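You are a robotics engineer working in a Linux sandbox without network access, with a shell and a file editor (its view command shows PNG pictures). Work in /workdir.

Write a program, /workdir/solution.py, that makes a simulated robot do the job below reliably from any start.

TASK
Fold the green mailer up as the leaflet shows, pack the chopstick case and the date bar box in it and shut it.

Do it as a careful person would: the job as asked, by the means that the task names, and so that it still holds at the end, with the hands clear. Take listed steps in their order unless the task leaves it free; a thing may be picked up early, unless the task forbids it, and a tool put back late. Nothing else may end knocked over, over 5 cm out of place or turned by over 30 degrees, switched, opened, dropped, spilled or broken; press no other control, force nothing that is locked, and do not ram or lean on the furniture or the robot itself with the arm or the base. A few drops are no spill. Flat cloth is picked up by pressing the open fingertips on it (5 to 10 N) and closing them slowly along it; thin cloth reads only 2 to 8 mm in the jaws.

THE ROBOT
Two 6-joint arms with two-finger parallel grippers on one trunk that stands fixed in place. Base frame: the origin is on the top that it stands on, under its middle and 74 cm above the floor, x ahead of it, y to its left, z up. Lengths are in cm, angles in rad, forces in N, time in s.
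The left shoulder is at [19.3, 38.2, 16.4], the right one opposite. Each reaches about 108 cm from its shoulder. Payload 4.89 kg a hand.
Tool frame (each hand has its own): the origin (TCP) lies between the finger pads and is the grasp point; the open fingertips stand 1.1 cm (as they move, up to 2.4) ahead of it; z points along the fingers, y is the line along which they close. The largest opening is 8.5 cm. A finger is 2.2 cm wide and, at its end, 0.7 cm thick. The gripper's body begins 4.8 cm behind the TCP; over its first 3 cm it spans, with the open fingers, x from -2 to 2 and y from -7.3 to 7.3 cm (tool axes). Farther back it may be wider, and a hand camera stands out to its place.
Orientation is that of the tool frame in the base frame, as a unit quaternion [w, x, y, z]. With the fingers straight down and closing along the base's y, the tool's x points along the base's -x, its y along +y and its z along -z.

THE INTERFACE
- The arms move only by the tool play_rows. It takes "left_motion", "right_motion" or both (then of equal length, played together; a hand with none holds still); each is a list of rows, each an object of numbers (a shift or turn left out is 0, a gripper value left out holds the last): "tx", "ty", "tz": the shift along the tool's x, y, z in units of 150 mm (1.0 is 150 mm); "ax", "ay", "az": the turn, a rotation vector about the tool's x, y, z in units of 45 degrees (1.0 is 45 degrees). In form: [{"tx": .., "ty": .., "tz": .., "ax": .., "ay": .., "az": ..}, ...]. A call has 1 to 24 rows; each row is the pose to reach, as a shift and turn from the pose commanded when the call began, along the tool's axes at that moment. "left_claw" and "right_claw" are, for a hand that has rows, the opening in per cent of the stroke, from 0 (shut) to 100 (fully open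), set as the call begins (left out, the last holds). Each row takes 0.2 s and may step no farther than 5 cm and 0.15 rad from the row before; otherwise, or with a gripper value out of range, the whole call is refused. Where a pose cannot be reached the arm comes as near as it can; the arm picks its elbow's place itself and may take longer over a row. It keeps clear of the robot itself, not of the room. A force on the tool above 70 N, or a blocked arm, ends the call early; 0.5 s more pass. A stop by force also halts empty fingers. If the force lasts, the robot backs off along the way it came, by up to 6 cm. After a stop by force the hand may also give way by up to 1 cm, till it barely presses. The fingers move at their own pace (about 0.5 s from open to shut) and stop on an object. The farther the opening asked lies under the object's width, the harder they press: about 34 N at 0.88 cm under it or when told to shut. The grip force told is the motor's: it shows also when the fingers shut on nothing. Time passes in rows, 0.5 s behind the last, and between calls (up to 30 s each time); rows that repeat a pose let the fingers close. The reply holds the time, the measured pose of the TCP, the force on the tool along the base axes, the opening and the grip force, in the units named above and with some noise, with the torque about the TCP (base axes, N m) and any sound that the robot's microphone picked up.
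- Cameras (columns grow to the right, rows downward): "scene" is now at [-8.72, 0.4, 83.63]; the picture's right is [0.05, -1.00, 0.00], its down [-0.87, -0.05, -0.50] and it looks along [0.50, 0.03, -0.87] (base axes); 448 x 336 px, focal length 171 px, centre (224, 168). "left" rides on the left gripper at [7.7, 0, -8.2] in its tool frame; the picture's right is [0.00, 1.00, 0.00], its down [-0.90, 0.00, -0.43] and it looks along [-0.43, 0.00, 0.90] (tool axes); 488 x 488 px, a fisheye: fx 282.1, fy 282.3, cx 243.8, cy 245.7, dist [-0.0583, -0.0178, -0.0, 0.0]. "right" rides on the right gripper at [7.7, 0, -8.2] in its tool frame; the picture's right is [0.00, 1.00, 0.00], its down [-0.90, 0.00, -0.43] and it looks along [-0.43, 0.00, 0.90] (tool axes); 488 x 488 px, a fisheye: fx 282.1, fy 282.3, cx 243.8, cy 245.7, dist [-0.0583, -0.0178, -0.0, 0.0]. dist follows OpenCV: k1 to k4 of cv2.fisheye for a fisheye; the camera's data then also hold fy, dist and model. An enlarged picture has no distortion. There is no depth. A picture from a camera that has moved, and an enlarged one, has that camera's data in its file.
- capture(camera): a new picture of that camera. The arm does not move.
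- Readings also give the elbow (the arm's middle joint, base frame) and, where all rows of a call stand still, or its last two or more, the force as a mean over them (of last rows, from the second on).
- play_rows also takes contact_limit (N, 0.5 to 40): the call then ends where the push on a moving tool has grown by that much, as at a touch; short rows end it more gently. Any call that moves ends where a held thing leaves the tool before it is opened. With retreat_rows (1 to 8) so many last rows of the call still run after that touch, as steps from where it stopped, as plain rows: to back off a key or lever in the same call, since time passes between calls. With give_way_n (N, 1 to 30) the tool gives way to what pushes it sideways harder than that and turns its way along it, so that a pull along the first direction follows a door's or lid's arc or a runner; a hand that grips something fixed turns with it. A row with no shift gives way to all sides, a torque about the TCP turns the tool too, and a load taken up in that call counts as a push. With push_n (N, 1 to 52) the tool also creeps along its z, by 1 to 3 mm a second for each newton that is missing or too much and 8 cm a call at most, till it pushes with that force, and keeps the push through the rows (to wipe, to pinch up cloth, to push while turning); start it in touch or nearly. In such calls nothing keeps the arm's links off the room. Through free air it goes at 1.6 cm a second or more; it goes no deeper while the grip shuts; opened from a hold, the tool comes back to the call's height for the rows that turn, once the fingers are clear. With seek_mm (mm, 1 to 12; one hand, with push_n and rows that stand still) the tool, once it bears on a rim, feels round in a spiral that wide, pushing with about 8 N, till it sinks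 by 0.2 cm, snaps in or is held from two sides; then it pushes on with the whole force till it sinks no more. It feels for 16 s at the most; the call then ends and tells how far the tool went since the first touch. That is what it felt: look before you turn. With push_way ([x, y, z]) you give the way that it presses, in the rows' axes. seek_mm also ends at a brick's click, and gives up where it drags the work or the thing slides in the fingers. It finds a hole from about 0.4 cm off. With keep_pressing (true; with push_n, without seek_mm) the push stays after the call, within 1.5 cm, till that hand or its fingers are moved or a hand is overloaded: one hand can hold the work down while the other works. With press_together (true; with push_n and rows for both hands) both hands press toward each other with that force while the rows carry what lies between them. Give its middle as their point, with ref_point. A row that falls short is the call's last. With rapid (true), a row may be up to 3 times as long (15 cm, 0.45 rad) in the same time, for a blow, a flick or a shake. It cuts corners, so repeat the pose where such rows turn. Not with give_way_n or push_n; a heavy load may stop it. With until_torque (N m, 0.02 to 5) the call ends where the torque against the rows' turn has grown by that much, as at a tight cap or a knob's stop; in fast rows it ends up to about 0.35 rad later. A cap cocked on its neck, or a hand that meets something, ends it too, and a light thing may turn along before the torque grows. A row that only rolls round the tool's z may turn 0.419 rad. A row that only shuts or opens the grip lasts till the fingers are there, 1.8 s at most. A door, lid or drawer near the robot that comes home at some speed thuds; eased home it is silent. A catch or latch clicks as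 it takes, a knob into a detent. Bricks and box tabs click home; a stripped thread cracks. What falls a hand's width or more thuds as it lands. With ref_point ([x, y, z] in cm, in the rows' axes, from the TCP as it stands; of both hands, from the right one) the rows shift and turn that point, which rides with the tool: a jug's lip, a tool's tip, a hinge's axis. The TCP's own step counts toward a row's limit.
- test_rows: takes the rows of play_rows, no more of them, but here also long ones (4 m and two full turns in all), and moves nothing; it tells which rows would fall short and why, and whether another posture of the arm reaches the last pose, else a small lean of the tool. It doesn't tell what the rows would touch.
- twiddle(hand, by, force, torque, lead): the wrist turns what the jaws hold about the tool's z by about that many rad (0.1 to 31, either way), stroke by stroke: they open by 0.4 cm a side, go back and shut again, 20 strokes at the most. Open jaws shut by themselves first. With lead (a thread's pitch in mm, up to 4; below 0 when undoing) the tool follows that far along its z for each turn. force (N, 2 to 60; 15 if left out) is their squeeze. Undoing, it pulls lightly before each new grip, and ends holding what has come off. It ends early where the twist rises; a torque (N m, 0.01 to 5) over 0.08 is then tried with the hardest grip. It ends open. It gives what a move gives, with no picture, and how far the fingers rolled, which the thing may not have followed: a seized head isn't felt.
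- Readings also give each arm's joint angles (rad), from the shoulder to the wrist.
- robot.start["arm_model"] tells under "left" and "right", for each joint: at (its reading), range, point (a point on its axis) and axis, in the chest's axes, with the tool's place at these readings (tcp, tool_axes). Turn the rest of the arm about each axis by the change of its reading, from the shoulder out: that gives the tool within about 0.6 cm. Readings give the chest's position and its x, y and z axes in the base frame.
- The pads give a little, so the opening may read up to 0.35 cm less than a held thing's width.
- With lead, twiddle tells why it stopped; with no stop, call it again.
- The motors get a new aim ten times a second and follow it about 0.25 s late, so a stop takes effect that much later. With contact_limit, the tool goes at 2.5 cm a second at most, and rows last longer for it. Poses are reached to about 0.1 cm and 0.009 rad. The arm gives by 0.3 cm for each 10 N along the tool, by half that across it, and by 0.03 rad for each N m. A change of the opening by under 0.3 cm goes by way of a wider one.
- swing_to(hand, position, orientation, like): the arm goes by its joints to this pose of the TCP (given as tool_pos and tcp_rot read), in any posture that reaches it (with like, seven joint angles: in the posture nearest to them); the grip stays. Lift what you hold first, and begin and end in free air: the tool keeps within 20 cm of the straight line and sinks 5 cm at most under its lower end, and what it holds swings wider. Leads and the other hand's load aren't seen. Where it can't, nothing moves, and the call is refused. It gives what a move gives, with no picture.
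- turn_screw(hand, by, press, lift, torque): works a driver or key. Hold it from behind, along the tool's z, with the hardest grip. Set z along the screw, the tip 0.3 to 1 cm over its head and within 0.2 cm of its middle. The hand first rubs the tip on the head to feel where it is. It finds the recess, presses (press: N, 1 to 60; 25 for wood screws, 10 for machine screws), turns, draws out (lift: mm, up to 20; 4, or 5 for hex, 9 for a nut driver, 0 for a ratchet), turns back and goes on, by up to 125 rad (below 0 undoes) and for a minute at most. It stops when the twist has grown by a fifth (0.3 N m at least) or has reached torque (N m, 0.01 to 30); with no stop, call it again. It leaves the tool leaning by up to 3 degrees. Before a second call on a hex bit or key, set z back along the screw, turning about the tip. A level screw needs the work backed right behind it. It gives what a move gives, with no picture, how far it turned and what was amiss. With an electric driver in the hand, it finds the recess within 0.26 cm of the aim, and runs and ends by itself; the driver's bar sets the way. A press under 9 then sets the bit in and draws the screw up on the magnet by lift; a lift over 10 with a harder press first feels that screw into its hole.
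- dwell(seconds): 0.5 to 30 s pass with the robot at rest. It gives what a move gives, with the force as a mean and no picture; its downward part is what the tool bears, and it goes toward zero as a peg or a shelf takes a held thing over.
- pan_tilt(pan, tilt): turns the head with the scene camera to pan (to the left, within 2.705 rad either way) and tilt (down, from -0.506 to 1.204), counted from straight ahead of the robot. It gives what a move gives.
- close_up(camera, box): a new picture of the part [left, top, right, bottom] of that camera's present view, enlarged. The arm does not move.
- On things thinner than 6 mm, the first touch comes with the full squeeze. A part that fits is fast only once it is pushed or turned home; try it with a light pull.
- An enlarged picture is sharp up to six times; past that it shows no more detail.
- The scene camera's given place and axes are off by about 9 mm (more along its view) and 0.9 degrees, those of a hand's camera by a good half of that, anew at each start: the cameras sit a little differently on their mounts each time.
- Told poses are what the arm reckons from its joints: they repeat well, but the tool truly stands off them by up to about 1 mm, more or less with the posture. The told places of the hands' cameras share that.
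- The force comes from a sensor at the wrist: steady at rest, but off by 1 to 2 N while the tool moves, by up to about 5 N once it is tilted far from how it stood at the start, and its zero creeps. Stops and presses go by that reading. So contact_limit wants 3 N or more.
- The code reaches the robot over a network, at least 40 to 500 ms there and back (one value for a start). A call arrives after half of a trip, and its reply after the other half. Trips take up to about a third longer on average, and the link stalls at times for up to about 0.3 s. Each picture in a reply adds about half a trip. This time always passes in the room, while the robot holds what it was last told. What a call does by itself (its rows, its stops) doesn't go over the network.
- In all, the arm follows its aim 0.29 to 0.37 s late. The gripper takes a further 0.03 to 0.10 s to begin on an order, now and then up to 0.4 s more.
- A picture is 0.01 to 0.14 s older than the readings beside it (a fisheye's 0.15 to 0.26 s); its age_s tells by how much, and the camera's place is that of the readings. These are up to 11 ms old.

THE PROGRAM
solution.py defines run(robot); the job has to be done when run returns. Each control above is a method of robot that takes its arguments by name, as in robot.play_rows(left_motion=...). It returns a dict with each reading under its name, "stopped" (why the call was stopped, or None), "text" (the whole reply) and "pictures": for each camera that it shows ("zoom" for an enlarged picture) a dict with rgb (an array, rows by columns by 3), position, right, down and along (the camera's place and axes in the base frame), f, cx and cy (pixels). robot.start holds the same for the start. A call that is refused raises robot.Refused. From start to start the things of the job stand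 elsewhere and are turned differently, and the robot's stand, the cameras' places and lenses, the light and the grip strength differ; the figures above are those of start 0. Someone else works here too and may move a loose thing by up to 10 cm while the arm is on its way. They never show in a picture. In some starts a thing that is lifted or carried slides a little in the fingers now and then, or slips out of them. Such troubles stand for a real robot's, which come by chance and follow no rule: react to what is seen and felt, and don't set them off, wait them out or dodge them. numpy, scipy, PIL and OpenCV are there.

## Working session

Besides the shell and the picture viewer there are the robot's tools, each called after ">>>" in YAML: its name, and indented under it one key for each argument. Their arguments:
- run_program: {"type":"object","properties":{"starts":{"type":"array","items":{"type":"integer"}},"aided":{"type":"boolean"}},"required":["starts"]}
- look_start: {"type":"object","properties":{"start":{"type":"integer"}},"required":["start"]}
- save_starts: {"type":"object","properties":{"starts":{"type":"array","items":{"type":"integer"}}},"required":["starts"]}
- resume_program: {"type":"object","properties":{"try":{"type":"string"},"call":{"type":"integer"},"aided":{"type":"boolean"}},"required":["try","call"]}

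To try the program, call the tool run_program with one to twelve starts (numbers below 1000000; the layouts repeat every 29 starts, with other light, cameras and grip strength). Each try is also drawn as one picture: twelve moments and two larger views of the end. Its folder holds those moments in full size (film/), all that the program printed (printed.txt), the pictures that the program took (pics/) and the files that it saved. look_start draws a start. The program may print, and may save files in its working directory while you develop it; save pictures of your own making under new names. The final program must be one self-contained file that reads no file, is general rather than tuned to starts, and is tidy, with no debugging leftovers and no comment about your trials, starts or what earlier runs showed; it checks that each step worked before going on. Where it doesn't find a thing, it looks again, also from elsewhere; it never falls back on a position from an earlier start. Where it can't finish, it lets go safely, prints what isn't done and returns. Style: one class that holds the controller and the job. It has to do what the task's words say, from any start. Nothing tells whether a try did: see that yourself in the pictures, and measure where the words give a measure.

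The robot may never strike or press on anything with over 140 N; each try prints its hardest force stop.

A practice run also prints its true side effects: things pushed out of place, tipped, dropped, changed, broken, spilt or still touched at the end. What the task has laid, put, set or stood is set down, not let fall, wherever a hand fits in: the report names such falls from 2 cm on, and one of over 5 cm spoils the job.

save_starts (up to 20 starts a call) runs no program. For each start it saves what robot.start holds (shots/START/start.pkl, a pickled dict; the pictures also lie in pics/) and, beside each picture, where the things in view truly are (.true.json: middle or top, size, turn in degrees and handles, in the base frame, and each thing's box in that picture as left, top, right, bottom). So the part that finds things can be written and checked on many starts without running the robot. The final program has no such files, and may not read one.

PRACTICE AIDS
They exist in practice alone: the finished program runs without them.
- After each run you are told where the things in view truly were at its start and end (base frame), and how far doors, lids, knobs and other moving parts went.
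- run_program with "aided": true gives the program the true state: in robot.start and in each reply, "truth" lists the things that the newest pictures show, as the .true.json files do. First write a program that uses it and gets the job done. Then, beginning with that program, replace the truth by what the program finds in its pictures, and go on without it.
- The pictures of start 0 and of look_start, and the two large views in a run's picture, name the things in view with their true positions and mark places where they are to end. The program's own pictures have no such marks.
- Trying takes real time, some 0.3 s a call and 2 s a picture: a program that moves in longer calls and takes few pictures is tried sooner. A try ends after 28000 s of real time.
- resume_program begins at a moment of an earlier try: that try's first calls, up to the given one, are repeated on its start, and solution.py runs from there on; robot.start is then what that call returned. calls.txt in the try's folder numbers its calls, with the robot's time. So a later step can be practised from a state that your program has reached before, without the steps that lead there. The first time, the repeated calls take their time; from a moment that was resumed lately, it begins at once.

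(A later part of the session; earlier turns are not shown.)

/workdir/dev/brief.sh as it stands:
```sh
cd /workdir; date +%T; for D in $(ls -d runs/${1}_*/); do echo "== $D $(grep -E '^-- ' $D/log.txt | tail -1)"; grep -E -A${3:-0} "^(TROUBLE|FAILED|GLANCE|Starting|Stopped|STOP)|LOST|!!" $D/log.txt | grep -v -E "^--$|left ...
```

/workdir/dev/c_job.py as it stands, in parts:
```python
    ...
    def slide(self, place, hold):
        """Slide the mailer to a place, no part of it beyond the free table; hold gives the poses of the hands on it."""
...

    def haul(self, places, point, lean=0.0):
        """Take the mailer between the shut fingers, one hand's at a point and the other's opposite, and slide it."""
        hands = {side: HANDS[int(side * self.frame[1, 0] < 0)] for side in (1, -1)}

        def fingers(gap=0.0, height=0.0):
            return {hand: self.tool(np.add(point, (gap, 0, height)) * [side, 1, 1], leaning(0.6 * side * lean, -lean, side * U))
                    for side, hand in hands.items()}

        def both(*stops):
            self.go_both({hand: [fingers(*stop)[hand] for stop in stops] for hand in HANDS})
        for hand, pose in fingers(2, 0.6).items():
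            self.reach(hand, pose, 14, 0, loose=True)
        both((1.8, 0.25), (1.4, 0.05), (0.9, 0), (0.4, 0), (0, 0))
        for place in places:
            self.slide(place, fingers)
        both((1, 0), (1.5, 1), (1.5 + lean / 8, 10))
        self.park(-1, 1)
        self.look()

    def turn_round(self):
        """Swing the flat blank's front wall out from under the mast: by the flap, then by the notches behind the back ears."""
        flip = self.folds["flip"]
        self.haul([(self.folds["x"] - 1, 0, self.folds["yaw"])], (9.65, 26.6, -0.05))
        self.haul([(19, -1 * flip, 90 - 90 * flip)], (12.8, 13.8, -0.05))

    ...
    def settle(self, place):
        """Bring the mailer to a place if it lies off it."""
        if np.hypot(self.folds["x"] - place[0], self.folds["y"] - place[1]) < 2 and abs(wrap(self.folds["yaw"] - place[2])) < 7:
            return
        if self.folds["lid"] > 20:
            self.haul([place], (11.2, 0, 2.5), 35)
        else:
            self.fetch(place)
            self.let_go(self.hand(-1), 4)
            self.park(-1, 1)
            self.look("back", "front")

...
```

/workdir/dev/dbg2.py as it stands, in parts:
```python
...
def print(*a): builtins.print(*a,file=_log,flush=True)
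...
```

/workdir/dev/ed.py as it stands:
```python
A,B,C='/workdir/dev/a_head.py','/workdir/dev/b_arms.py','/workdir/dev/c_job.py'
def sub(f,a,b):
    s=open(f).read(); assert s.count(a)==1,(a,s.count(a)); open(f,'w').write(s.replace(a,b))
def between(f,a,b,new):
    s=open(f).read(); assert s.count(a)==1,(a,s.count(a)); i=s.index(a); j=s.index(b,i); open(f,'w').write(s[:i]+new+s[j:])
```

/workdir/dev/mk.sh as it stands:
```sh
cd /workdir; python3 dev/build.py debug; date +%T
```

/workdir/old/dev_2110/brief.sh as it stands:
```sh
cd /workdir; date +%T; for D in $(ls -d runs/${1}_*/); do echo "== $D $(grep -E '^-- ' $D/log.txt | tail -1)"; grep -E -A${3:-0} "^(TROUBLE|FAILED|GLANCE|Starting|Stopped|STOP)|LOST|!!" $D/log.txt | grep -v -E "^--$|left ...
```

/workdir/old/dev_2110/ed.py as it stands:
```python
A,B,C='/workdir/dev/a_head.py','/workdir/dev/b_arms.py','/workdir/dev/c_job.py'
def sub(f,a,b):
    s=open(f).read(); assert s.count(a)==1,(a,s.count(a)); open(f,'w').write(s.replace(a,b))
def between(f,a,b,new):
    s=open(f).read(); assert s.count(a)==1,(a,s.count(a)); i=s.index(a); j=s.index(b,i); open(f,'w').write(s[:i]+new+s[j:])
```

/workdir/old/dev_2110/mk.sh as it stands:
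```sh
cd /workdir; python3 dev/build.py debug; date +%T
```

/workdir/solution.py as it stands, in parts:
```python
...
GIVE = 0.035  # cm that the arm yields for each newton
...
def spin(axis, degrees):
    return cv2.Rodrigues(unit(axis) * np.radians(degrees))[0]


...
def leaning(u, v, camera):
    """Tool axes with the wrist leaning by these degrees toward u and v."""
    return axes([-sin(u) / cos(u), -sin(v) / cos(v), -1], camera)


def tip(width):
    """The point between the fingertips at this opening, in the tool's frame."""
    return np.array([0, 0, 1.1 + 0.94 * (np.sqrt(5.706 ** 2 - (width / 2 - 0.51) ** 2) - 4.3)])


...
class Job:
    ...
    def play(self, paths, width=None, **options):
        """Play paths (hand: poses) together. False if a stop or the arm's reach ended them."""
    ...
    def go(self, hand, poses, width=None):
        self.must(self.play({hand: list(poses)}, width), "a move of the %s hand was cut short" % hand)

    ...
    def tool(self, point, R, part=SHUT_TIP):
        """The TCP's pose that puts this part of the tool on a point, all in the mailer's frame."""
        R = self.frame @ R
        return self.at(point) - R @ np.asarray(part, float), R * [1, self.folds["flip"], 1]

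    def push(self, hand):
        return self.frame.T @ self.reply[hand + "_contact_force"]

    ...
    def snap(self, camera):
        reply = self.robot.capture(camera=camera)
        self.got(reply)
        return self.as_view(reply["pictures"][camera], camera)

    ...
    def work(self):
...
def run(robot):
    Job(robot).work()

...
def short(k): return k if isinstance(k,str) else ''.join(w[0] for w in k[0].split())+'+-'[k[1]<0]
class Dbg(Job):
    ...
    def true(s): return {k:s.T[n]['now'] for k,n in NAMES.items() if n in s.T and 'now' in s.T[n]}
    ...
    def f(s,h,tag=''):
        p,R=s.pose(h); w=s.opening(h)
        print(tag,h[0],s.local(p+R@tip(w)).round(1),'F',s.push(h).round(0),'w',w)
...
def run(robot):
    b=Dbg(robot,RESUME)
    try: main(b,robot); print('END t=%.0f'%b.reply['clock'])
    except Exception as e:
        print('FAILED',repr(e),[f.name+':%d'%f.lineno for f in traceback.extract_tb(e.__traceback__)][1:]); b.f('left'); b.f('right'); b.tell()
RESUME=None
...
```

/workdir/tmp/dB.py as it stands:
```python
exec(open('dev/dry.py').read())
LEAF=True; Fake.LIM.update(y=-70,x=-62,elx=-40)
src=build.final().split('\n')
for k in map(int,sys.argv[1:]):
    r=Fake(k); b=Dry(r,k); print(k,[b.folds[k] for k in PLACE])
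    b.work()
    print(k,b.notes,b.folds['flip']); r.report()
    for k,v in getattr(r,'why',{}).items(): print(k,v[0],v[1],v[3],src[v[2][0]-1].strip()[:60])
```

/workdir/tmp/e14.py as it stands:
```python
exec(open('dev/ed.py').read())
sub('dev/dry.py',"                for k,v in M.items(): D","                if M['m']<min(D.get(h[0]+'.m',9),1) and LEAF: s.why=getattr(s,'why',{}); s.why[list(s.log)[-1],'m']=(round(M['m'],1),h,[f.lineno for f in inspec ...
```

```bash
cd /workdir; python3 - <<'E'
exec(open('dev/ed.py').read())
sub(C,'''self.haul([(self.folds["x"] - 1, 0, self.folds["yaw"])], (9.65, 26.6, -0.05))
        self.haul([(19, -1 * flip, 90 - 90 * flip)], (12.8, 13.8, -0.05))''','''self.haul((self.folds["x"] - 1, -2 * flip, self.folds["yaw"]), (9.65, 26.6, -0.05))
        self.haul((19, -2 * flip, 90 - 90 * flip), (12.8, 13.8, -0.05))''')
sub(C,'def haul(self, places,','def haul(self, place,')
sub(C,'''        for place in places:
            self.slide(place, fingers)
''','''        self.slide(place, fingers)
''')
sub(C,'self.haul([place],','self.haul(place,')
E
python3 tmp/dB.py 15 23 2>&1 | grep -E "haul|settle|fetch" | cut -c1-200; grep -n -E "^-- |TROUBLE|shut |pushed|ear up|steady|LOOK|STOP" runs/044_start41/log.txt | sed -n '/-- 5 done/,$p' | sed -e 's/  */ /g' | cut -c1-190 | head -50
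```

```text
   3:haul r.m 0.5
('3:haul', 'm') 0.5 right [ 12. -17.   2.] self.slide(place, fingers)
   3:haul r.m 0.7
('3:haul', 'm') 0.7 right [ 12. -16.   2.] self.slide(place, fingers)
34:-- 5 done t=416.3
35:ear up l [10.1 2.5 0.5] F [ 5. 4. 26.] w 0.27
36:shut r [-10. 2.7 3.6] F [ 4. 1. -2.] w 0.92
37:STOP stopped in row 3 (right hand): the held thing left the tool; the commanded pose is now the measured one
38:STOP stopped in row 3 (right hand): the held thing left the tool; the commanded pose is now the measured one
40:pushed 1.2 click, click r [-10. 2.5 2.2] F [-3. 6. 39.] w 0.95
41:LOOK13 t=493 29.8 -0.3 87.8 err [-0.07 0.07]-0.2 ag 0.99 [(142, 2), (139, 0), (72, 0)] front:88/ back:89/ fe+:108/93 be+:100/88 fe-:101/90 o-:92/90 
42:-- 6 done t=492.6
43:steady r [-10. -1.5 4.2] F [-0. -5. 17.] w 0.95
46:LOOK14 t=564 29.7 -0.3 88.0 err [0.02 0.13]-0.0 ag 0.97 [(106, 3), (97, 0), (76, 0)] front:87/ back:88/ fe+:108/93 be+:100/88 o+:48/48 i+:86/90 fe-:101/90 
47:-- 7 done t=563.5
48:steady r [-10. -1.5 4.2] F [-0. -5. 17.] w 0.95
49:shut l [10. 2.6 3.5] F [-2. 0. -2.] w 0.92
50:pushed 0.7 l [9.9 2.1 2. ] F [ 6. 7. 52.] w 1.45
52:TROUBLE t=640 ['roll_side:1129', 'must:263']
56:LOOK15 t=657 29.6 -0.1 87.6 err [0.08 0.22]-0.4 ag 0.98 [(100, 2), (100, 0), (86, 0)] front:87/85 back:88/ fe+:108/86 o+:53/52 t+:11/35 i+:86/81 fe-:101/90 
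57:steady r [-10. -1.5 4.2] F [-1. -3. 20.] w 0.95
58:STOP stopped in row 1 (left hand): the force on the tool passed its limit at 79 N (the readings are from after the 
61:TROUBLE t=681 ['roll_side:1109', 'reach:413', 'go:389', 'must:263']
72:LOOK16 t=699 29.6 -0.0 87.5 err [0.06 0.22]-0.5 ag 0.98 [(101, 2), (106, 0), (85, 0)] front:88/86 back:88/ fe+:108/93 o+:54/52 t+:11/31 
80:steady r [-10. -1.5 4.2] F [-1. -4. 17.] w 0.95
82:STOP stopped in row 1 (left hand): the force on the tool passed its limit at 95 N (the readings are from after the 
85:TROUBLE t=723 ['roll_side:1109', 'reach:413', 'go:389', 'must:263']
96:LOOK17 t=741 29.6 0.1 87.2 err [0.06 0.18]0.2 ag 0.98 [(101, 2), (104, 0), (81, 0)] front:88/86 back:88/ fe+:108/93 o+:53/52 t+:11/30 
104:steady r [-10. -1.5 4.1] F [ 0. -5. 17.] w 0.95
106:STOP stopped in row 1 (left hand): the force on the tool passed its limit at 110 N (the readings are from after the
109:TROUBLE t=764 ['roll_side:1109', 'reach:413', 'go:389', 'must:263']
120:LOOK18 t=783 29.6 0.2 87.1 err [0.06 0.19]0.1 ag 0.98 [(105, 2), (104, 0), (84, 0)] front:88/86 back:88/ fe+:108/93 o+:53/51 t+:11/30 t-:85/80 
123:Stopped because a step failed again and again. Not done: roll a side wall over its ears; pack the date bar box; pack the chopstick case; fold the flap; fold in the wings; shut the lid.
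124:TROUBLE t=790 ['do:1329', 'do:1287', 'must:263']
```

```bash
cd /workdir; grep -H -E "^shut |^pushed" runs/04[0-4]_*/log.txt runs/03[89]_*/log.txt | sed -e 's/runs.//' -e 's/.log.txt:/ /' -e 's/  */ /g' -e 's/_start/./' | cut -c1-130 | paste - - | sed -e 's/\t[0-9.]* / | /' | cut -c1-210
```

```text
041.19 shut l [10. 2.7 3.5] F [-5. -1. -1.] w 0.93 | pushed l [10.1 2.7 3. ] F [ 1. 2. 16.] w 0.93
041.19 pushed l [10. 2.6 2.5] F [ 3. 3. 19.] w 1.0 | pushed l [10. 2.5 2.3] F [ 1. 4. 30.] w 1.05
041.19 pushed l [10. 2.5 2.1] F [ 2. 6. 40.] w 1.0 | shut r [-10. 2.7 3.5] F [ 1. -0. -1.] w 0.93
041.19 pushed r [-10. 2.7 2.7] F [-3. 1. 8.] w 1.05 | pushed r [-10. 2.6 2.5] F [-4. 4. 19.] w 0.95
041.19 pushed r [-10. 2.5 2.3] F [-4. 4. 25.] w 1.0 | shut l [10. 2.6 3.6] F [-5. 0. -4.] w 0.92
041.7 pushed l [10.1 2.6 2.8] F [1. 4. 5.] w 0.99 | pushed l [10.1 2.6 2.6] F [-0. 3. 15.] w 0.97
041.7 pushed l [10.1 2.5 2.4] F [ 5. 7. 24.] w 0.97 | pushed l [10.1 2.5 2.2] F [ 4. 6. 40.] w 0.97
041.7 shut r [-10. 2.7 3.6] F [ 5. -1. -3.] w 0.92 | pushed r [-10. 2.7 2.8] F [-1. 1. 6.] w 0.99
041.7 pushed r [-10. 2.7 2.6] F [-1. 2. 14.] w 0.97 | pushed r [-10.1 2.6 2.3] F [-5. 6. 26.] w 0.97
043.29 shut r [-10. 2.7 3.6] F [ 3. -0. -2.] w 0.94 | pushed 1.2 click, click r [-10. 2.4 2.1] F [-3. 7. 34.] w 0.97
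043.31 shut r [-9.9 2.6 3.5] F [ 3. -0. -3.] w 0.92 | pushed 1.2 click, click r [-10. 2.4 2.1] F [-3. 3. 35.] w 0.96
043.38 shut r [-10. 2.7 3.6] F [ 3. -0. -2.] w 0.94 | pushed 0.7 click, click r [-9.9 2.2 1.9] F [-1. 5. 49.] w 1.44
043.39 shut r [-10. 2.7 3.5] F [ 6. -2. -4.] w 0.92 | pushed 1.6 click, click r [-10. 2.5 2.3] F [-2. 1. 23.] w 0.97
043.41 shut r [-9.9 2.7 3.5] F [ 4. -0. -2.] w 0.92 | pushed 1.2 click, click r [-10. 2.5 2.1] F [-1. 8. 36.] w 1.04
043.42 shut r [-9.9 2.7 3.6] F [ 7. -0. -4.] w 0.93 | pushed 1.2 click, click r [-10. 2.5 2.2] F [-3. 6. 36.] w 0.96
043.43 shut r [-10. 2.7 3.5] F [ 3. -1. -1.] w 0.91 | pushed 0.8 r [-9.8 2.3 2.2] F [-5. 7. 57.] w 1.37
043.43 shut r [-9.9 2.7 3.5] F [ 6. -1. -2.] w 0.91 | pushed 1.2 click, click r [-10. 2.5 2.1] F [-2. 6. 38.] w 1.01
043.47 shut r [-10. 2.6 3.5] F [ 1. -1. -1.] w 0.92 | pushed 1.2 click, click r [-10. 2.5 2.2] F [-5. 2. 39.] w 1.0
043.55 shut r [-9.9 2.6 3.5] F [ 5. -1. -3.] w 0.93 | pushed 1.2 click, click r [-10. 2.4 2.2] F [ 0. 5. 39.] w 0.96
044.41 shut r [-10. 2.7 3.6] F [ 4. 1. -2.] w 0.92 | pushed 1.2 click, click r [-10. 2.5 2.2] F [-3. 6. 39.] w 0.95
044.41 shut l [10. 2.6 3.5] F [-2. 0. -2.] w 0.92 | pushed 0.7 l [9.9 2.1 2. ] F [ 6. 7. 52.] w 1.45
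044.45 shut r [-10.1 2.7 3.5] F [ 3. -1. -2.] w 0.91 | pushed 0.7 click, click r [-10. 2.3 2. ] F [-6. 4. 50.] w 1.06
044.45 shut l [10. 2.7 3.5] F [-2. -0. -1.] w 0.91 | pushed 0.9 click, click l [10. 2.5 2.1] F [ 4. 6. 51.] w 1.06
044.47 shut r [-10. 2.7 3.6] F [ 2. -2. -2.] w 0.92 | pushed 1.2 click, click r [-10.1 2.5 2.2] F [-6. 2. 43.] w 1.04
044.47 shut l [10. 2.6 3.5] F [-3. 1. -1.] w 0.92 | pushed 1.6 click, click l [10.1 2.4 2.2] F [ 2. 3. 21.] w 1.0
044.56 shut r [-10. 2.7 3.5] F [ 4. -0. -4.] w 0.92 | pushed 1.2 click, click r [-10.1 2.5 2.2] F [-7. 6. 36.] w 0.97
044.56 shut l [10. 2.6 3.5] F [-5. -0. 0.] w 0.92 | pushed 1.6 click, click l [10.1 2.5 2.3] F [ 2. 3. 20.] w 0.97
038.9 shut l [10.1 2.6 3.5] F [ 2. -2. 0.] w 0.95 | pushed l [10.1 2.6 2.7] F [ 6. -0. 10.] w 1.12
038.9 pushed l [10.1 2.5 2.5] F [ 6. 3. 22.] w 1.04 | pushed l [10.1 2.5 2.4] F [ 6. 6. 32.] w 1.04
038.9 pushed l [10. 2.4 2.2] F [ 6. 6. 43.] w 1.08 | shut r [-10. 2.7 3.5] F [ 4. -1. -3.] w 0.92
038.9 pushed r [-10.1 2.7 2.8] F [-3. 0. 7.] w 1.08 | pushed r [-10.1 2.6 2.5] F [-5. 4. 20.] w 1.01
038.9 pushed r [-10.1 2.5 2.4] F [-6. 5. 31.] w 1.01 | pushed r [-10.1 2.4 2.3] F [-5. 9. 43.] w 1.04
```

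```bash
cd /workdir; awk '$2>590 && $2<642' runs/044_start41/calls.txt | awk '{printf "%s:%s:%s ", $1,$2,substr($4,1,4)}'; echo; sed -n 48,56p runs/044_start41/log.txt | cut -c1-250; cat runs/044_start41/state_7.txt | python3 -c "
import sys; d=eval(sys.stdin.read()); print({k:(v if k not in('model','mounts') else 0) for k,v in d.items()})" | cut -c1-1200
```

```text
262:592.2:play 263:594.3:play 264:595.6:play 265:597.7:play 266:599.7:play 267:602.6:play 268:604.7:play 269:606.4:play 270:608.2:play 271:610.0:play 272:611.8:play 273:613.6:play 274:615.3:play 275:617.1:play 276:619.0:play 277:621.1:play 278:622.9:play 279:624.7:play 280:626.4:play 281:628.4:play 282:630.4:play 283:632.0:play 284:635.5:play 285:636.9:play 286:639.8:play 287:640.3:capt 288:641.9:play 
steady r [-10.   -1.5   4.2] F [-0. -5. 17.] w 0.95
shut l [10.   2.6  3.5] F [-2.  0. -2.] w 0.92
pushed 0.7  l [9.9 2.1 2. ] F [ 6.  7. 52.] w 1.45
Starting a step again: a side wall's tabs have not clicked home
TROUBLE t=640 ['roll_side:1129', 'must:263']
 l [10.  -3.6  9.2] F [ 4.  1. -2.] w 2.57
 r [-10.1  -5.   12.4] F [1. 1. 0.] w 2.48
  t=640 err [-0.08  0.13]-0.0 fe+:86 t+:35 i+:81 fe-:90 
LOOK15 t=657 29.6 -0.1 87.6 err [0.08 0.22]-0.4 ag 0.98  [(100, 2), (100, 0), (86, 0)] front:87/85 back:88/ fe+:108/86 o+:53/52 t+:11/35 i+:86/81 fe-:101/90 
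{'model': 0, 'mounts': 0, 'folds': {'x': 29.669245546618296, 'y': -0.2724807613331036, 'yaw': 87.98864535706116, 'z': 0.0, 'base': 0.0, 'front': 87.49441986447883, 'back': 88.41038147711643, 'lid': 0.0, 'flap': 0.0, ('front ear', 1): 108.1381358514288, ('back ear', 1): 100.0498477830008, ('wing', 1): 0.0, ('outer', 1): 47.97416213059051, ('top', 1): 11.0, ('inner', 1): 86.3778709507754, ('front ear', -1): 101.32421468095512, ('back ear', -1): 91.9304328951279, ('wing', -1): 0.0, ('outer', -1): 91.58884280361703, ('top', -1): 85.0, ('inner', -1): 95.0, 'flip': 1.0}, 'front': 39.17329133433163, 'bar': {'x': 29.12107384277422, 'y': 41.85200506158707, 'yaw': 20.031521832562298, 'z': 0.0, 'body': 0.0, 'flip': 1.0}, 'case': {'x': 28.867209406553677, 'y': -35.131513330504035, 'yaw': 0.2146610130320499, 'z': 0.0, 'body': 0.0, 'flip': 1.0}, 'k': 7, 'sides': (0, 0), 'benches': [(30.0, 0.0, 90.0), (34.67329133433163, 0.0, 90.0), (34.67329133433163, 0.0, 90.0), (30.5, 0.0, 90.0)]}
```

```bash
cd /workdir; cat dev/build.py; cat > tmp/roll1.txt <<'E'
def angles(b,tag):
    for c in ('scene','left','right'): b.snap(c)
    t=b.true(); print('   ',tag,' '.join('%s:%.0f'%(short(k),v) for k,v in t.items() if k in ('front','back') or k[1]==1),b.heard)
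def main(b,robot):
    if not b.resume: return b.work()
    side=1; hand='left'
    def straddle(u, z, lean, width, forward=16):
        R = spin(U, forward) @ leaning(side * lean, 0, -V)
        return b.tool((side * u, 2.7, z), R, tip(width) + V * side * np.sign(R[0, 1]) * width / 2)
    b.aim[hand]=straddle(10.55,3.6,0,1.0) if 0 else b.aim[hand]
    b.f(hand,'shut'); b.f('right'); angles(b,'shut')
    for attempt in range(3):
        b.go(hand, [straddle(10.9, z, 0, 1.8, lean) for z, lean in ((3.6, 16), (3.6, 16), (3.5, 25), (3.3, 34), (3.1, 42))], 1.8)
        b.f(hand,'tilt'); angles(b,'tilt')
        b.go(hand, [straddle(10.5, 3.1, 0, 1, 42)] * 3, 0.9)
        z = 3.0
        for k,width in enumerate((0.9,) * 7 + (1.4, 0, 1.4)):
            z -= np.clip(GIVE * (53 - b.push(hand)[2]), -0.3, 0.45)
            b.play({hand: [straddle(10.5, z, 0, 1, 42)] * 3}, width)
            b.f(hand,'z %.1f'%z)
            if k in (1,3,6,8): angles(b,'')
            if b.heard.count("click") > 1: break
        if b.heard.count("click") > 1: break
        b.go(hand, [straddle(10.75, z, 0, 1.8, lean) for z, lean in ((2, 42), (3.1, 42), (3.3, 34), (3.5, 25), (3.6, 16))], 1.8)
        b.go(hand, [straddle(10.75, 3.6, 0, 4.9)]*4, 4.9); angles(b,'open')
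        for width in (3.9, 2.9, 1.9, 1.0):
            b.go(hand, [straddle(10.55, 3.6, 0, width)], max(width - 1, 0))
        b.f(hand,'shut'); angles(b,'shut')
    angles(b,'end')
_R=eval(open('/workdir/runs/044_start41/state_7.txt').read()) if 0 else None
E
python3 - <<'E'
d=eval(open('/workdir/runs/044_start41/state_7.txt').read()); d['benches']={k:(30.,0.,90.) for k in ("walls", "back", "flap", "wings", "lid", "last")}
s=open('/workdir/tmp/roll1.txt').read().rsplit('_R=',1)[0]
s+='_run=run\ndef run(robot):\n    global RESUME\n    if robot.start["clock"]>5: RESUME=%r\n    _run(robot)\n'%d
open('/workdir/tmp/x.txt','w').write(s)
E
bash dev/mk.sh < tmp/x.txt; python3 -c "import ast;ast.parse(open('solution.py').read())"; tail -c 300 solution.py
```

```text
import re,sys,ast
src=''.join(open('/workdir/dev/'+f).read() for f in ('a_head.py','b_arms.py','c_job.py'))
def final(): return re.sub(r'(?m)^ *#D .*\n','',src)
def debug(): return re.sub(r'(?m)^( *)#D ',r'\1',src)
if __name__=='__main__':
    out=final() if sys.argv[1]=='final' else debug()+open('/workdir/dev/dbg2.py').read()+sys.stdin.read()
    ast.parse(out); open('/workdir/solution.py','w').write(out); print(len(out.splitlines()),'lines')
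1436 lines
21:07:12
5.131513330504035, 'yaw': 0.2146610130320499, 'z': 0.0, 'body': 0.0, 'flip': 1.0}, 'k': 7, 'sides': (0, 0), 'benches': {'walls': (30.0, 0.0, 90.0), 'back': (30.0, 0.0, 90.0), 'flap': (30.0, 0.0, 90.0), 'wings': (30.0, 0.0, 90.0), 'lid': (30.0, 0.0, 90.0), 'last': (30.0, 0.0, 90.0)}}
    _run(robot)
```

>>> run_program:
  starts: [44,52,54,48,50,36]
  aided: true

```text
start 44: the program ran to its end; ended at 219 s after 162 calls; force stops 1, the hardest at 70 N; side effects: none; picture: runs/045_start44/film.png
truly, at the start (base frame, cm): green mailer middle [10.0, -17.4, 0.2], turned -99.0 degrees; chopstick case middle [23.6, 12.8, 1.0], turned -168.0 degrees; green mailer inside top [10.4, -17.4, 0.3], turned -99.0 degrees; date bar box middle [19.9, -43.7, 1.0], turned 68.0 degrees; leaflet middle [53.7, -24.9, 13.3], turned -94.0 degrees; green mailer left lid wing middle [31.1, -8.9, 0.2], turned to 0.0 degrees (shut 90.0, open 0.0); green mailer tuck flap middle [38.3, -21.9, 0.2], turned to -0.0 degrees (shut 90.0, open 0.0); lid middle [57.5, -111.0, 10.7], turned -102.0 degrees
truly, at the end (base frame, cm): green mailer middle [18.2, 2.8, 0.2], turned -172.0 degrees; chopstick case middle [29.0, 34.9, 1.0], turned 180.0 degrees; green mailer inside top [18.3, 2.4, 0.3], turned -172.0 degrees; date bar box middle [28.9, -46.0, 1.0], turned 0.0 degrees; green mailer front wall middle [16.8, 12.1, 1.6], turned to 25.1 degrees (shut 90.0, open 0.0); green mailer left front ear middle [29.6, 13.9, 1.5], turned to 0.4 degrees (shut 90.0, open 0.0); green mailer right front ear middle [4.1, 10.2, 1.5], turned to 0.1 degrees (shut 90.0, open 0.0); green mailer left outer wall middle [31.8, 4.8, 0.2], turned to 0.0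 degrees (shut 90.0, open 0.0); green mailer right outer wall middle [4.6, 0.8, 0.2], turned to 0.1 degrees (shut 90.0, open 0.0); green mailer back wall middle [19.6, -6.9, 0.2], turned to 0.0 degrees (shut 90.0, open 0.0); green mailer left wall top middle [35.4, 5.3, 0.2], turned to 0.1 degrees (shut 90.0, open 0.0); green mailer right wall top middle [1.0, 0.3, 0.2], turned to -0.0 degrees (shut 90.0, open 0.0); green mailer left back ear middle [32.3, -4.9, 0.2], turned to 0.7 degrees (shut 90.0, open 0.0); green mailer right back ear middle [6.8, -8.6, 0.2], turned to 0.0 degrees (shut 90.0, open 0.0); leaflet middle [53.7, -24.9, 13.3], turned -94.0 degrees; green mailer left inner wall middle [39.0, 5.8, 0.2], turned to -0.0 degrees (shut 90.0, open 0.0)
truly, parts that move: green mailer left lid wing turns from 90 (shut) to 0 (open) degrees: 0 at the start, 0 to 0.4 on the way, 0 at the end; green mailer tuck flap turns from 90 (shut) to 0 (open) degrees: -0 at the start, -0 to 0.1 on the way, 0.1 at the end; green mailer right lid wing turns from 90 (shut) to 0 (open) degrees: 0 at the start, 0 to 0.4 on the way, 0.1 at the end; green mailer lid turns from 90 (shut) to 0 (open) degrees: -0 at the start, -0.1 to -0 on the way, -0 at the end; green mailer right back ear turns from 90 (shut) to 0 (open) degrees: 0 at the start, 0 to 0.2 on the way, 0 at the end; green mailer back wall turns from 90 (shut) to 0 (open) degrees: -0 at the start, -0 to -0 on the way, 0 at the end; green mailer left back ear turns from 90 (shut) to 0 (open) degrees: 0 at the start, 0 to 0.8 on the way, 0.7 at the end; green mailer right outer wall turns from 90 (shut) to 0 (open) degrees: 0 at the start, 0 to 0.4 on the way, 0.1 at the end

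start 52: the program ran to its end; ended at 166 s after 106 calls; force stops 0; side effects: none; picture: runs/045_start52/film.png
truly, at the start (base frame, cm): green mailer middle [11.6, -23.3, 0.2], turned -94.0 degrees; chopstick case middle [20.2, 17.4, 1.0], turned 71.0 degrees; green mailer inside top [12.0, -23.4, 0.3], turned -94.0 degrees; date bar box middle [25.2, -52.0, 1.0], turned 32.0 degrees; leaflet middle [55.1, -20.4, 13.3], turned -89.0 degrees; green mailer tuck flap middle [40.1, -25.4, 0.2], turned to -0.0 degrees (shut 90.0, open 0.0); green mailer left lid wing middle [31.8, -13.1, 0.2], turned to 0.0 degrees (shut 90.0, open 0.0); green mailer lid middle [30.9, -24.7, 0.2], turned to -0.0 degrees (shut 90.0, open 0.0); green mailer left back ear middle [22.1, -11.2, 0.2], turned to 0.0 degrees (shut 90.0, open 0.0); green mailer right lid wing middle [30.1, -36.4, 0.2], turned to 0.0 degrees (shut 90.0, open 0.0); green mailer back wall middle [21.3, -24.0, 0.2], turned to -0.0 degrees (shut 90.0, open 0.0)
truly, at the end (base frame, cm): green mailer middle [18.2, 2.1, 0.2], turned -167.0 degrees; chopstick case middle [29.2, 35.1, 1.0], turned 180.0 degrees; green mailer inside top [18.3, 1.7, 0.3], turned -167.0 degrees; date bar box middle [25.2, -52.0, 1.0], turned 32.0 degrees; green mailer front wall middle [16.1, 11.3, 1.6], turned to 25.0 degrees (shut 90.0, open 0.0); green mailer right front ear middle [3.6, 8.4, 1.5], turned to 0.1 degrees (shut 90.0, open 0.0); green mailer left front ear middle [28.7, 14.0, 1.5], turned to 0.2 degrees (shut 90.0, open 0.0); green mailer right outer wall middle [4.8, -0.9, 0.2], turned to 0.0 degrees (shut 90.0, open 0.0); green mailer back wall middle [20.3, -7.4, 0.2], turned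 to 0.0 degrees (shut 90.0, open 0.0); green mailer left outer wall middle [31.6, 5.1, 0.2], turned to 0.0 degrees (shut 90.0, open 0.0); green mailer right wall top middle [1.2, -1.7, 0.2], turned to 0.0 degrees (shut 90.0, open 0.0); green mailer left wall top middle [35.2, 5.9, 0.2], turned to 0.0 degrees (shut 90.0, open 0.0); leaflet middle [55.1, -20.4, 13.3], turned -89.0 degrees; green mailer right back ear middle [7.7, -10.1, 0.2], turned to -0.0 degrees (shut 90.0, open 0.0); green mailer left back ear middle [32.8, -4.5, 0.2], turned to 0.2 degrees (shut 90.0, open 0.0); green mailer right inner wall middle [-2.3, -2.5, 0.2], turned to 0.0 degrees (shut 90.0, open 0.0)
truly, parts that move: green mailer tuck flap turns from 90 (shut) to 0 (open) degrees: -0 at the start, -0.1 to 0.2 on the way, 0.2 at the end; green mailer left lid wing turns from 90 (shut) to 0 (open) degrees: 0 at the start, 0 to 0.2 on the way, 0 at the end; green mailer lid turns from 90 (shut) to 0 (open) degrees: -0 at the start, -0 to 0.1 on the way, -0 at the end; green mailer left back ear turns from 90 (shut) to 0 (open) degrees: 0 at the start, 0 to 0.2 on the way, 0.2 at the end; green mailer right lid wing turns from 90 (shut) to 0 (open) degrees: 0 at the start, 0 to 0.1 on the way, 0.1 at the end; green mailer back wall turns from 90 (shut) to 0 (open) degrees: -0 at the start, -0.1 to -0 on the way, 0 at the end; green mailer right back ear turns from 90 (shut) to 0 (open) degrees: 0 at the start, -0.1 to 0.1 on the way, -0 at the end; green mailer right outer wall turns from 90 (shut) to 0 (open) degrees: 0 at the start, 0 to 0 on the way, 0 at the end

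start 54: the program ran to its end; ended at 124 s after 85 calls; force stops 1, the hardest at 70 N; side effects: none; picture: runs/045_start54/film.png
truly, at the start (base frame, cm): green mailer middle [12.1, 18.0, 0.2], turned -99.0 degrees; chopstick case middle [28.0, 48.7, 1.0], turned 2.0 degrees; green mailer inside top [12.4, 18.0, 0.3], turned -99.0 degrees; date bar box middle [28.9, -9.3, 1.0], turned -10.0 degrees; leaflet middle [54.8, 12.0, 13.3], turned -92.0 degrees; green mailer tuck flap middle [40.3, 13.6, 0.2], turned to -0.0 degrees (shut 90.0, open 0.0); green mailer right lid wing middle [29.4, 3.5, 0.2], turned to 0.0 degrees (shut 90.0, open 0.0); green mailer lid middle [31.2, 15.0, 0.2], turned to -0.0 degrees (shut 90.0, open 0.0); green mailer right back ear middle [19.6, 3.8, 0.2], turned to 0.0 degrees (shut 90.0, open 0.0); green mailer back wall middle [21.7, 16.5, 0.2], turned to -0.0 degrees (shut 90.0, open 0.0); mug middle [57.5, 67.0, 4.8], turned -102.0 degrees; green mailer left lid wing middle [33.1, 26.6, 0.2], turned to 0.0 degrees (shut 90.0, open 0.0); green mailer left back ear middle [23.5, 29.3, 0.2], turned to 0.0 degrees (shut 90.0, open 0.0); green mailer right outer wall middle [9.9, 4.5, 0.2], turned to 0.0 degrees (shut 90.0, open 0.0); green mailer right wall top middle [9.4, 0.9, 0.2], turned to 0.0 degrees (shut 90.0, open 0.0); green mailer right inner wall middle [8.8, -2.7, 0.2], turned to 0.0 degrees (shut 90.0, open 0.0)
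truly, at the end (base frame, cm): green mailer middle [11.5, -1.9, 0.2], turned -96.0 degrees; chopstick case middle [28.0, 48.7, 1.0], turned 2.0 degrees; green mailer inside top [11.9, -1.9, 0.3], turned -96.0 degrees; date bar box middle [28.9, -35.0, 1.0], turned 0.0 degrees; leaflet middle [54.8, 12.0, 13.3], turned -92.0 degrees; green mailer right lid wing middle [29.6, -15.6, 0.2], turned to -0.0 degrees (shut 90.0, open 0.0); green mailer left lid wing middle [32.1, 7.7, 0.2], turned to 0.6 degrees (shut 90.0, open 0.0); green mailer tuck flap middle [39.9, -4.9, 0.2], turned to 0.1 degrees (shut 90.0, open 0.0); green mailer right back ear middle [19.7, -15.7, 0.2], turned to -0.0 degrees (shut 90.0, open 0.0); green mailer lid middle [30.8, -3.9, 0.2], turned to 0.0 degrees (shut 90.0, open 0.0); green mailer left back ear middle [22.4, 9.9, 0.2], turned to 0.7 degrees (shut 90.0, open 0.0); green mailer left inner wall middle [13.7, 19.0, 0.2], turned to 0.1 degrees (shut 90.0, open 0.0); green mailer back wall middle [21.2, -2.9, 0.2], turned to -0.0 degrees (shut 90.0, open 0.0); green mailer left wall top middle [13.3, 15.4, 0.2], turned to 0.2 degrees (shut 90.0, open 0.0); chocolate bar middle [57.5, -41.0, 0.7], turned -78.0 degrees; green mailer left outer wall middle [13.0, 11.7, 0.2], turned to 0.4 degrees (shut 90.0, open 0.0)
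truly, parts that move: green mailer tuck flap turns from 90 (shut) to 0 (open) degrees: -0 at the start, -0 to 0.1 on the way, 0.1 at the end; green mailer right lid wing turns from 90 (shut) to 0 (open) degrees: 0 at the start, 0 to 0.2 on the way, -0 at the end; green mailer lid turns from 90 (shut) to 0 (open) degrees: -0 at the start, -0.1 to -0 on the way, 0 at the end; green mailer right back ear turns from 90 (shut) to 0 (open) degrees: 0 at the start, 0 to 0.2 on the way, -0 at the end; green mailer back wall turns from 90 (shut) to 0 (open) degrees: -0 at the start, -0 to 0.1 on the way, -0 at the end; green mailer left lid wing turns from 90 (shut) to 0 (open) degrees: 0 at the start, 0 to 0.6 on the way, 0.6 at the end; green mailer left back ear turns from 90 (shut) to 0 (open) degrees: 0 at the start, 0 to 0.7 on the way, 0.7 at the end; green mailer right outer wall turns from 90 (shut) to 0 (open) degrees: 0 at the start, 0 to 0.3 on the way, -0 at the end

start 48: the program ran to its end; ended at 849 s after 425 calls; force stops 0; side effects: none; picture: runs/045_start48/film.png
truly, at the start (base frame, cm): green mailer middle [25.3, 6.0, 0.2], turned 96.0 degrees; chopstick case middle [22.1, -34.4, 1.0], turned 121.0 degrees; green mailer inside top [24.9, 6.0, 0.3], turned 96.0 degrees; date bar box middle [6.5, 26.5, 1.0], turned -160.0 degrees; green mailer left front ear middle [36.3, -5.8, 0.2], turned to -0.0 degrees (shut 90.0, open 0.0); green mailer left inner wall middle [27.6, -14.9, 0.2], turned to 0.0 degrees (shut 90.0, open 0.0); green mailer left wall top middle [27.2, -11.3, 0.2], turned to 0.0 degrees (shut 90.0, open 0.0); green mailer left outer wall middle [26.8, -7.6, 0.2], turned to 0.0 degrees (shut 90.0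, open 0.0); green mailer front wall middle [35.0, 7.0, 0.2], turned to 0.0 degrees (shut 90.0, open 0.0)
truly, at the end (base frame, cm): green mailer right wall top middle [32.3, 10.1, 6.8], turned to 91.0 degrees (shut 90.0, open 0.0); green mailer left wall top middle [31.8, -10.0, 6.8], turned to 91.3 degrees (shut 90.0, open 0.0); green mailer left front ear middle [35.6, -10.1, 3.6], turned to 89.5 degrees (shut 90.0, open 0.0); green mailer right outer wall middle [32.3, 10.4, 3.5], turned to 89.6 degrees (shut 90.0, open 0.0); green mailer right lid wing middle [32.1, 9.3, 4.1], turned to 88.1 degrees (shut 90.0, open 0.0); green mailer right inner wall middle [32.3, 9.7, 3.5], turned to 89.4 degrees (shut 90.0, open 0.0); green mailer left outer wall middle [31.8, -10.3, 3.5], turned to 89.6 degrees (shut 90.0, open 0.0); green mailer left lid wing middle [31.7, -9.2, 4.1], turned to 88.1 degrees (shut 90.0, open 0.0); green mailer left inner wall middle [31.8, -9.7, 3.5], turned to 89.1 degrees (shut 90.0, open 0.0); green mailer lid middle [31.9, 0.0, 6.6], turned to 92.1 degrees (shut 90.0, open 0.0); green mailer front wall middle [38.7, -0.1, 3.5], turned to 85.1 degrees (shut 90.0, open 0.0); green mailer back wall middle [25.7, 0.2, 3.5], turned to 90.0 degrees (shut 90.0, open 0.0)
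truly, parts that move: green mailer left front ear turns from 90 (shut) to 0 (open) degrees: -0 at the start, -10 to 158.3 on the way, 89.5 at the end; green mailer left inner wall turns from 90 (shut) to 0 (open) degrees: 0 at the start, 0 to 154.2 on the way, 89.1 at the end; green mailer left wall top turns from 90 (shut) to 0 (open) degrees: 0 at the start, -0.3 to 96.8 on the way, 91.3 at the end; green mailer left outer wall turns from 90 (shut) to 0 (open) degrees: 0 at the start, -0.1 to 90.4 on the way, 89.6 at the end; green mailer front wall turns from 90 (shut) to 0 (open) degrees: 0 at the start, 0 to 139.8 on the way, 85.1 at the end; green mailer right front ear turns from 90 (shut) to 0 (open) degrees: -0 at the start, -10 to 159.4 on the way, 89.5 at the end; green mailer right inner wall turns from 90 (shut) to 0 (open) degrees: 0 at the start, 0 to 154.2 on the way, 89.4 at the end; green mailer right wall top turns from 90 (shut) to 0 (open) degrees: 0 at the start, -0.1 to 96.8 on the way, 91 at the end

start 50: the program ran to its end; ended at 729 s after 394 calls; force stops 0; side effects: none; picture: runs/045_start50/film.png
truly, at the start (base frame, cm): green mailer middle [26.3, 6.7, 0.2], turned 76.0 degrees; chopstick case middle [3.9, -20.8, 1.0], turned -32.0 degrees; green mailer inside top [25.9, 6.8, 0.3], turned 76.0 degrees; date bar box middle [24.3, 36.4, 1.0], turned -160.0 degrees; green mailer front wall middle [35.7, 4.3, 0.2], turned to 0.0 degrees (shut 90.0, open 0.0); green mailer left front ear middle [32.4, -8.2, 0.2], turned to -0.0 degrees (shut 90.0, open 0.0); green mailer right front ear middle [38.7, 16.8, 0.2], turned to -0.0 degrees (shut 90.0, open 0.0); green mailer left outer wall middle [22.9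, -6.6, 0.2], turned to 0.0 degrees (shut 90.0, open 0.0); green mailer left wall top middle [22.0, -10.2, 0.2], turned to 0.0 degrees (shut 90.0, open 0.0); green mailer right outer wall middle [29.6, 20.0, 0.2], turned to 0.0 degrees (shut 90.0, open 0.0); green mailer left inner wall middle [21.1, -13.7, 0.2], turned to 0.0 degrees (shut 90.0, open 0.0); green mailer right wall top middle [30.5, 23.5, 0.2], turned to 0.0 degrees (shut 90.0, open 0.0)
truly, at the end (base frame, cm): green mailer right wall top middle [34.8, 10.1, 6.8], turned to 91.7 degrees (shut 90.0, open 0.0); green mailer left wall top middle [34.5, -9.9, 6.8], turned to 91.7 degrees (shut 90.0, open 0.0); green mailer right front ear middle [38.6, 10.1, 3.6], turned to 89.5 degrees (shut 90.0, open 0.0); green mailer right outer wall middle [34.8, 10.5, 3.5], turned to 89.6 degrees (shut 90.0, open 0.0); green mailer right lid wing middle [34.7, 9.4, 4.1], turned to 88.1 degrees (shut 90.0, open 0.0); green mailer left outer wall middle [34.5, -10.2, 3.5], turned to 89.6 degrees (shut 90.0, open 0.0); green mailer left lid wing middle [34.4, -9.2, 4.1], turned to 88.1 degrees (shut 90.0, open 0.0); green mailer right inner wall middle [34.8, 9.8, 3.5], turned to 88.7 degrees (shut 90.0, open 0.0); green mailer left inner wall middle [34.5, -9.6, 3.5], turned to 88.7 degrees (shut 90.0, open 0.0); green mailer lid middle [34.6, 0.1, 6.6], turned to 91.4 degrees (shut 90.0, open 0.0); green mailer front wall middle [41.3, 0.0, 3.5], turned to 85.1 degrees (shut 90.0, open 0.0); green mailer tuck flap middle [40.8, 0.0, 3.4], turned to 88.1 degrees (shut 90.0, open 0.0); green mailer back wall middle [28.3, 0.2, 3.5], turned to 90.8 degrees (shut 90.0, open 0.0)
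truly, parts that move: green mailer front wall turns from 90 (shut) to 0 (open) degrees: 0 at the start, 0 to 139.9 on the way, 85.1 at the end; green mailer left front ear turns from 90 (shut) to 0 (open) degrees: -0 at the start, -10.3 to 158.9 on the way, 89.6 at the end; green mailer right front ear turns from 90 (shut) to 0 (open) degrees: -0 at the start, -10.3 to 159.6 on the way, 89.5 at the end; green mailer left outer wall turns from 90 (shut) to 0 (open) degrees: 0 at the start, -0.1 to 90.4 on the way, 89.6 at the end; green mailer left wall top turns from 90 (shut) to 0 (open) degrees: 0 at the start, -0.2 to 97 on the way, 91.7 at the end; green mailer right outer wall turns from 90 (shut) to 0 (open) degrees: 0 at the start, -0.1 to 90.5 on the way, 89.6 at the end; green mailer left inner wall turns from 90 (shut) to 0 (open) degrees: 0 at the start, 0 to 154.2 on the way, 88.7 at the end; green mailer right wall top turns from 90 (shut) to 0 (open) degrees: 0 at the start, 0 to 97 on the way, 91.7 at the end

start 36: the program ran to its end; ended at 870 s after 431 calls; force stops 0; side effects: none; picture: runs/045_start36/film.png
truly, at the start (base frame, cm): green mailer middle [21.1, -7.8, 0.2], turned 55.0 degrees; chopstick case middle [27.0, -36.6, 1.0], turned 98.0 degrees; green mailer inside top [20.7, -7.6, 0.3], turned 55.0 degrees; date bar box middle [1.9, 28.1, 1.0], turned 3.0 degrees
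truly, at the end (base frame, cm): green mailer left wall top middle [33.3, -10.1, 6.8], turned to 91.2 degrees (shut 90.0, open 0.0); green mailer right wall top middle [33.3, 10.0, 6.9], turned to 90.9 degrees (shut 90.0, open 0.0); green mailer left outer wall middle [33.3, -10.4, 3.5], turned to 89.6 degrees (shut 90.0, open 0.0); green mailer right outer wall middle [33.3, 10.3, 3.5], turned to 89.6 degrees (shut 90.0, open 0.0); green mailer left lid wing middle [32.7, -9.3, 4.1], turned to 88.1 degrees (shut 90.0, open 0.0); green mailer left inner wall middle [33.3, -9.7, 3.5], turned to 89.2 degrees (shut 90.0, open 0.0); green mailer right lid wing middle [32.6, 9.2, 4.1], turned to 88.1 degrees (shut 90.0, open 0.0); green mailer right inner wall middle [33.3, 9.6, 3.5], turned to 89.4 degrees (shut 90.0, open 0.0); green mailer lid middle [32.6, -0.1, 6.6], turned to 96.4 degrees (shut 90.0, open 0.0); green mailer front wall middle [40.0, 0.0, 3.5], turned to 85.1 degrees (shut 90.0, open 0.0); green mailer tuck flap middle [39.1, 0.0, 3.4], turned to 82.6 degrees (shut 90.0, open 0.0); green mailer back wall middle [26.7, -0.1, 3.5], turned to 85.7 degrees (shut 90.0, open 0.0)
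truly, parts that move: green mailer front wall turns from 90 (shut) to 0 (open) degrees: 0 at the start, 0 to 139.9 on the way, 85.1 at the end; green mailer left front ear turns from 90 (shut) to 0 (open) degrees: -0 at the start, -10.2 to 159.3 on the way, 89.5 at the end; green mailer right inner wall turns from 90 (shut) to 0 (open) degrees: 0 at the start, 0 to 154.2 on the way, 89.4 at the end; green mailer right wall top turns from 90 (shut) to 0 (open) degrees: 0 at the start, -0.5 to 95.4 on the way, 90.9 at the end; green mailer right front ear turns from 90 (shut) to 0 (open) degrees: -0 at the start, -10.2 to 159.9 on the way, 89.5 at the end; green mailer right outer wall turns from 90 (shut) to 0 (open) degrees: 0 at the start, -0.1 to 90.5 on the way, 89.6 at the end; green mailer left outer wall turns from 90 (shut) to 0 (open) degrees: 0 at the start, 0 to 90.4 on the way, 89.6 at the end; green mailer right back ear turns from 90 (shut) to 0 (open) degrees: 0 at the start, 0 to 157 on the way, 89.6 at the end
```

>>> resume_program:
  try: "044_start41"
  call: 266
  aided: true

```text
start 41: the program ran to its end; ended at 622 s after 19 calls; force stops 0; side effects: parcel right side is still touched; parcel right roll is still touched; parcel right inner is still touched; parcel left side is still touched; parcel left inner is still touched; picture: runs/046_start41/film.png
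truly, at the start (base frame, cm): green mailer middle [24.9, 0.6, 0.2], turned 83.0 degrees; chopstick case middle [3.7, -27.5, 1.0], turned 166.0 degrees; green mailer inside top [24.5, 0.7, 0.3], turned 83.0 degrees; date bar box middle [29.0, 41.9, 1.0], turned 20.0 degrees; green mailer right front ear middle [36.0, 12.2, 0.2], turned to -0.0 degrees (shut 90.0, open 0.0); green mailer right inner wall middle [27.4, 21.5, 0.2], turned to 0.0 degrees (shut 90.0, open 0.0); green mailer right wall top middle [27.0, 17.9, 0.2], turned to 0.0 degrees (shut 90.0, open 0.0); green mailer right outer wall middle [26.5, 14.2, 0.2], turned to 0.0 degrees (shut 90.0, open 0.0)
truly, at the end (base frame, cm): green mailer middle [29.7, -0.2, 0.2], turned 88.0 degrees; chopstick case middle [28.9, -35.0, 1.0], turned -180.0 degrees; date bar box middle [29.0, 41.9, 1.0], turned 20.0 degrees; green mailer right inner wall middle [30.0, 9.5, 3.7], turned to 99.2 degrees (shut 90.0, open 0.0); green mailer right outer wall middle [30.1, 10.2, 3.5], turned to 89.7 degrees (shut 90.0, open 0.0); green mailer left wall top middle [29.4, -10.2, 6.9], turned to 85.5 degrees (shut 90.0, open 0.0); green mailer right back ear middle [26.4, 10.0, 3.5], turned to 89.6 degrees (shut 90.0, open 0.0); green mailer right wall top middle [30.1, 9.8, 6.9], turned to 80.5 degrees (shut 90.0, open 0.0); green mailer left front ear middle [33.2, -10.3, 3.6], turned to 89.5 degrees (shut 90.0, open 0.0); green mailer left inner wall middle [29.4, -9.9, 3.6], turned to 94.9 degrees (shut 90.0, open 0.0); green mailer left outer wall middle [29.4, -10.5, 3.5], turned to 89.6 degrees (shut 90.0, open 0.0); green mailer right front ear middle [33.9, 9.7, 3.6], turned to 89.6 degrees (shut 90.0, open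 0.0); green mailer right lid wing middle [23.2, 11.8, 13.2], turned to 1.0 degrees (shut 90.0, open 0.0); green mailer front wall middle [36.4, -0.4, 3.5], turned to 85.0 degrees (shut 90.0, open 0.0); green mailer back wall middle [23.2, 0.0, 3.5], turned to 87.6 degrees (shut 90.0, open 0.0); green mailer left lid wing middle [22.3, -11.6, 13.2], turned to 0.0 degrees (shut 90.0, open 0.0)
truly, parts that move: green mailer right front ear turns from 90 (shut) to 0 (open) degrees: -0 at the start, -11.8 to 160.5 on the way, 89.6 at the end; green mailer right inner wall turns from 90 (shut) to 0 (open) degrees: 0 at the start, 0 to 154.2 on the way, 99.2 at the end; green mailer right wall top turns from 90 (shut) to 0 (open) degrees: 0 at the start, -0.1 to 80.5 on the way, 80.5 at the end; green mailer right outer wall turns from 90 (shut) to 0 (open) degrees: 0 at the start, -0.1 to 90.5 on the way, 89.7 at the end; green mailer left front ear turns from 90 (shut) to 0 (open) degrees: -0 at the start, -11.8 to 160.3 on the way, 89.5 at the end; green mailer left inner wall turns from 90 (shut) to 0 (open) degrees: 0 at the start, 0 to 154.2 on the way, 94.9 at the end; green mailer left wall top turns from 90 (shut) to 0 (open) degrees: 0 at the start, -0.2 to 88.1 on the way, 85.5 at the end; green mailer left outer wall turns from 90 (shut) to 0 (open) degrees: 0 at the start, -0.1 to 90.4 on the way, 89.6 at the end
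```

```bash
cd /workdir; cat runs/046_start41/log.txt | sed -e 's/  */ /g' | cut -c1-160
```

```text
shut l [10. 2.6 3.5] F [-2. -0. -2.] w 0.92
 r [-10. -1.4 4.1] F [-2. -1. 18.] w 0.95
 shut front:85 back:88 fe+:90 be+:90 w+:1 o+:90 t+:59 i+:121 
tilt l [10. 2.6 3.2] F [1. 2. 0.] w 1.89
 tilt front:85 back:88 fe+:90 be+:90 w+:1 o+:90 t+:47 i+:124 
z 2.5 l [10.1 2.6 2.8] F [5. 2. 4.] w 1.04
z 2.1 l [10.1 2.5 2.5] F [ 6. 2. 15.] w 1.0
 front:85 back:88 fe+:90 be+:90 w+:1 o+:90 t+:60 i+:119 
 !! heard click, click
z 1.6 l [10.1 2.5 2.3] F [ 6. 3. 21.] w 1.0
 end front:85 back:88 fe+:90 be+:90 w+:1 o+:90 t+:80 i+:99 click, click
END t=619
```

```bash
cd /workdir; bash dev/brief.sh 045 190 0 10
```

```text
23:31:19
== runs/045_start36/ -- 13 done t=868.1
== runs/045_start44/ -- 1 done t=83.9
STOP stopped in row 5 (right hand):the force on the tool passed its limit at 70 N (the readings are from after the
Starting a step again:a move of both hands was cut short
TROUBLE t=114 [fold_walls:1011,turn_round:898,haul:888,both:885,go_both:395,must:266]
STOP stopped in row 13 (left hand):the arm was blocked (forearm on something outside); the commanded pose is now t
 !! the left forearm leant on something,up to 59 N 
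Starting a step again:a move of the left hand was cut short
TROUBLE t=192 [fold_walls:1013,settle:944,fetch:925,reach:413,go:392,must:266]
 !! the left forearm leant on something,up to 22 N 
STOP stopped in row 5 (left hand):the arm was blocked (forearm on something outside); the commanded pose is now th
 !! the left forearm leant on something,up to 71 N 
== runs/045_start48/ -- 13 done t=847.7
== runs/045_start50/ -- 13 done t=728.5
== runs/045_start52/ -- 1 done t=64.9
STOP stopped in row 14 (left hand):the arm was blocked (forearm on something outside); the commanded pose is now t
 !! the left forearm leant on something,up to 68 N 
Starting a step again:a move of the left hand was cut short
TROUBLE t=138 [fold_walls:1013,settle:944,fetch:925,reach:413,go:392,must:266]
STOP stopped in row 5 (left hand):the arm was blocked (forearm on something outside); the commanded pose is now th
 !! the left forearm leant on something,up to 43 N 
STOP stopped in row 2 (left hand):the arm was blocked (forearm on something outside); the commanded pose is now th
 !! the left forearm leant on something,up to 54 N 
STOP stopped in row 3 (left hand):the arm was blocked (forearm on something outside); the commanded pose is now th
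 !! the left forearm leant on something,up to 46 N 
== runs/045_start54/ -- 1 done t=64.3
STOP stopped in row 4 (right hand):the force on the tool passed its limit at 70 N (the readings are from after the
Starting a step again:a move of both hands was cut short
TROUBLE t=99 [fold_walls:1011,turn_round:898,haul:889,slide:874,go_both:395,must:266]
LOOK8 t=111 18.1 -9.2 364.6 err [5.98 -7.78]100.6 ag 0.23 LOST [(92,260),(28,95),(50,89)] front:37/ back:5/-0 d [8.7 -26.6 1.] -4
Stopped because the mailer is not as it should be. Not done:fold up the front and the back wall; fold in two ears; fold in two ears; crease a side wall; roll a side wall over its ears; creas
TROUBLE t=111 [do:1356,do:1312,look:612,must:266]
```

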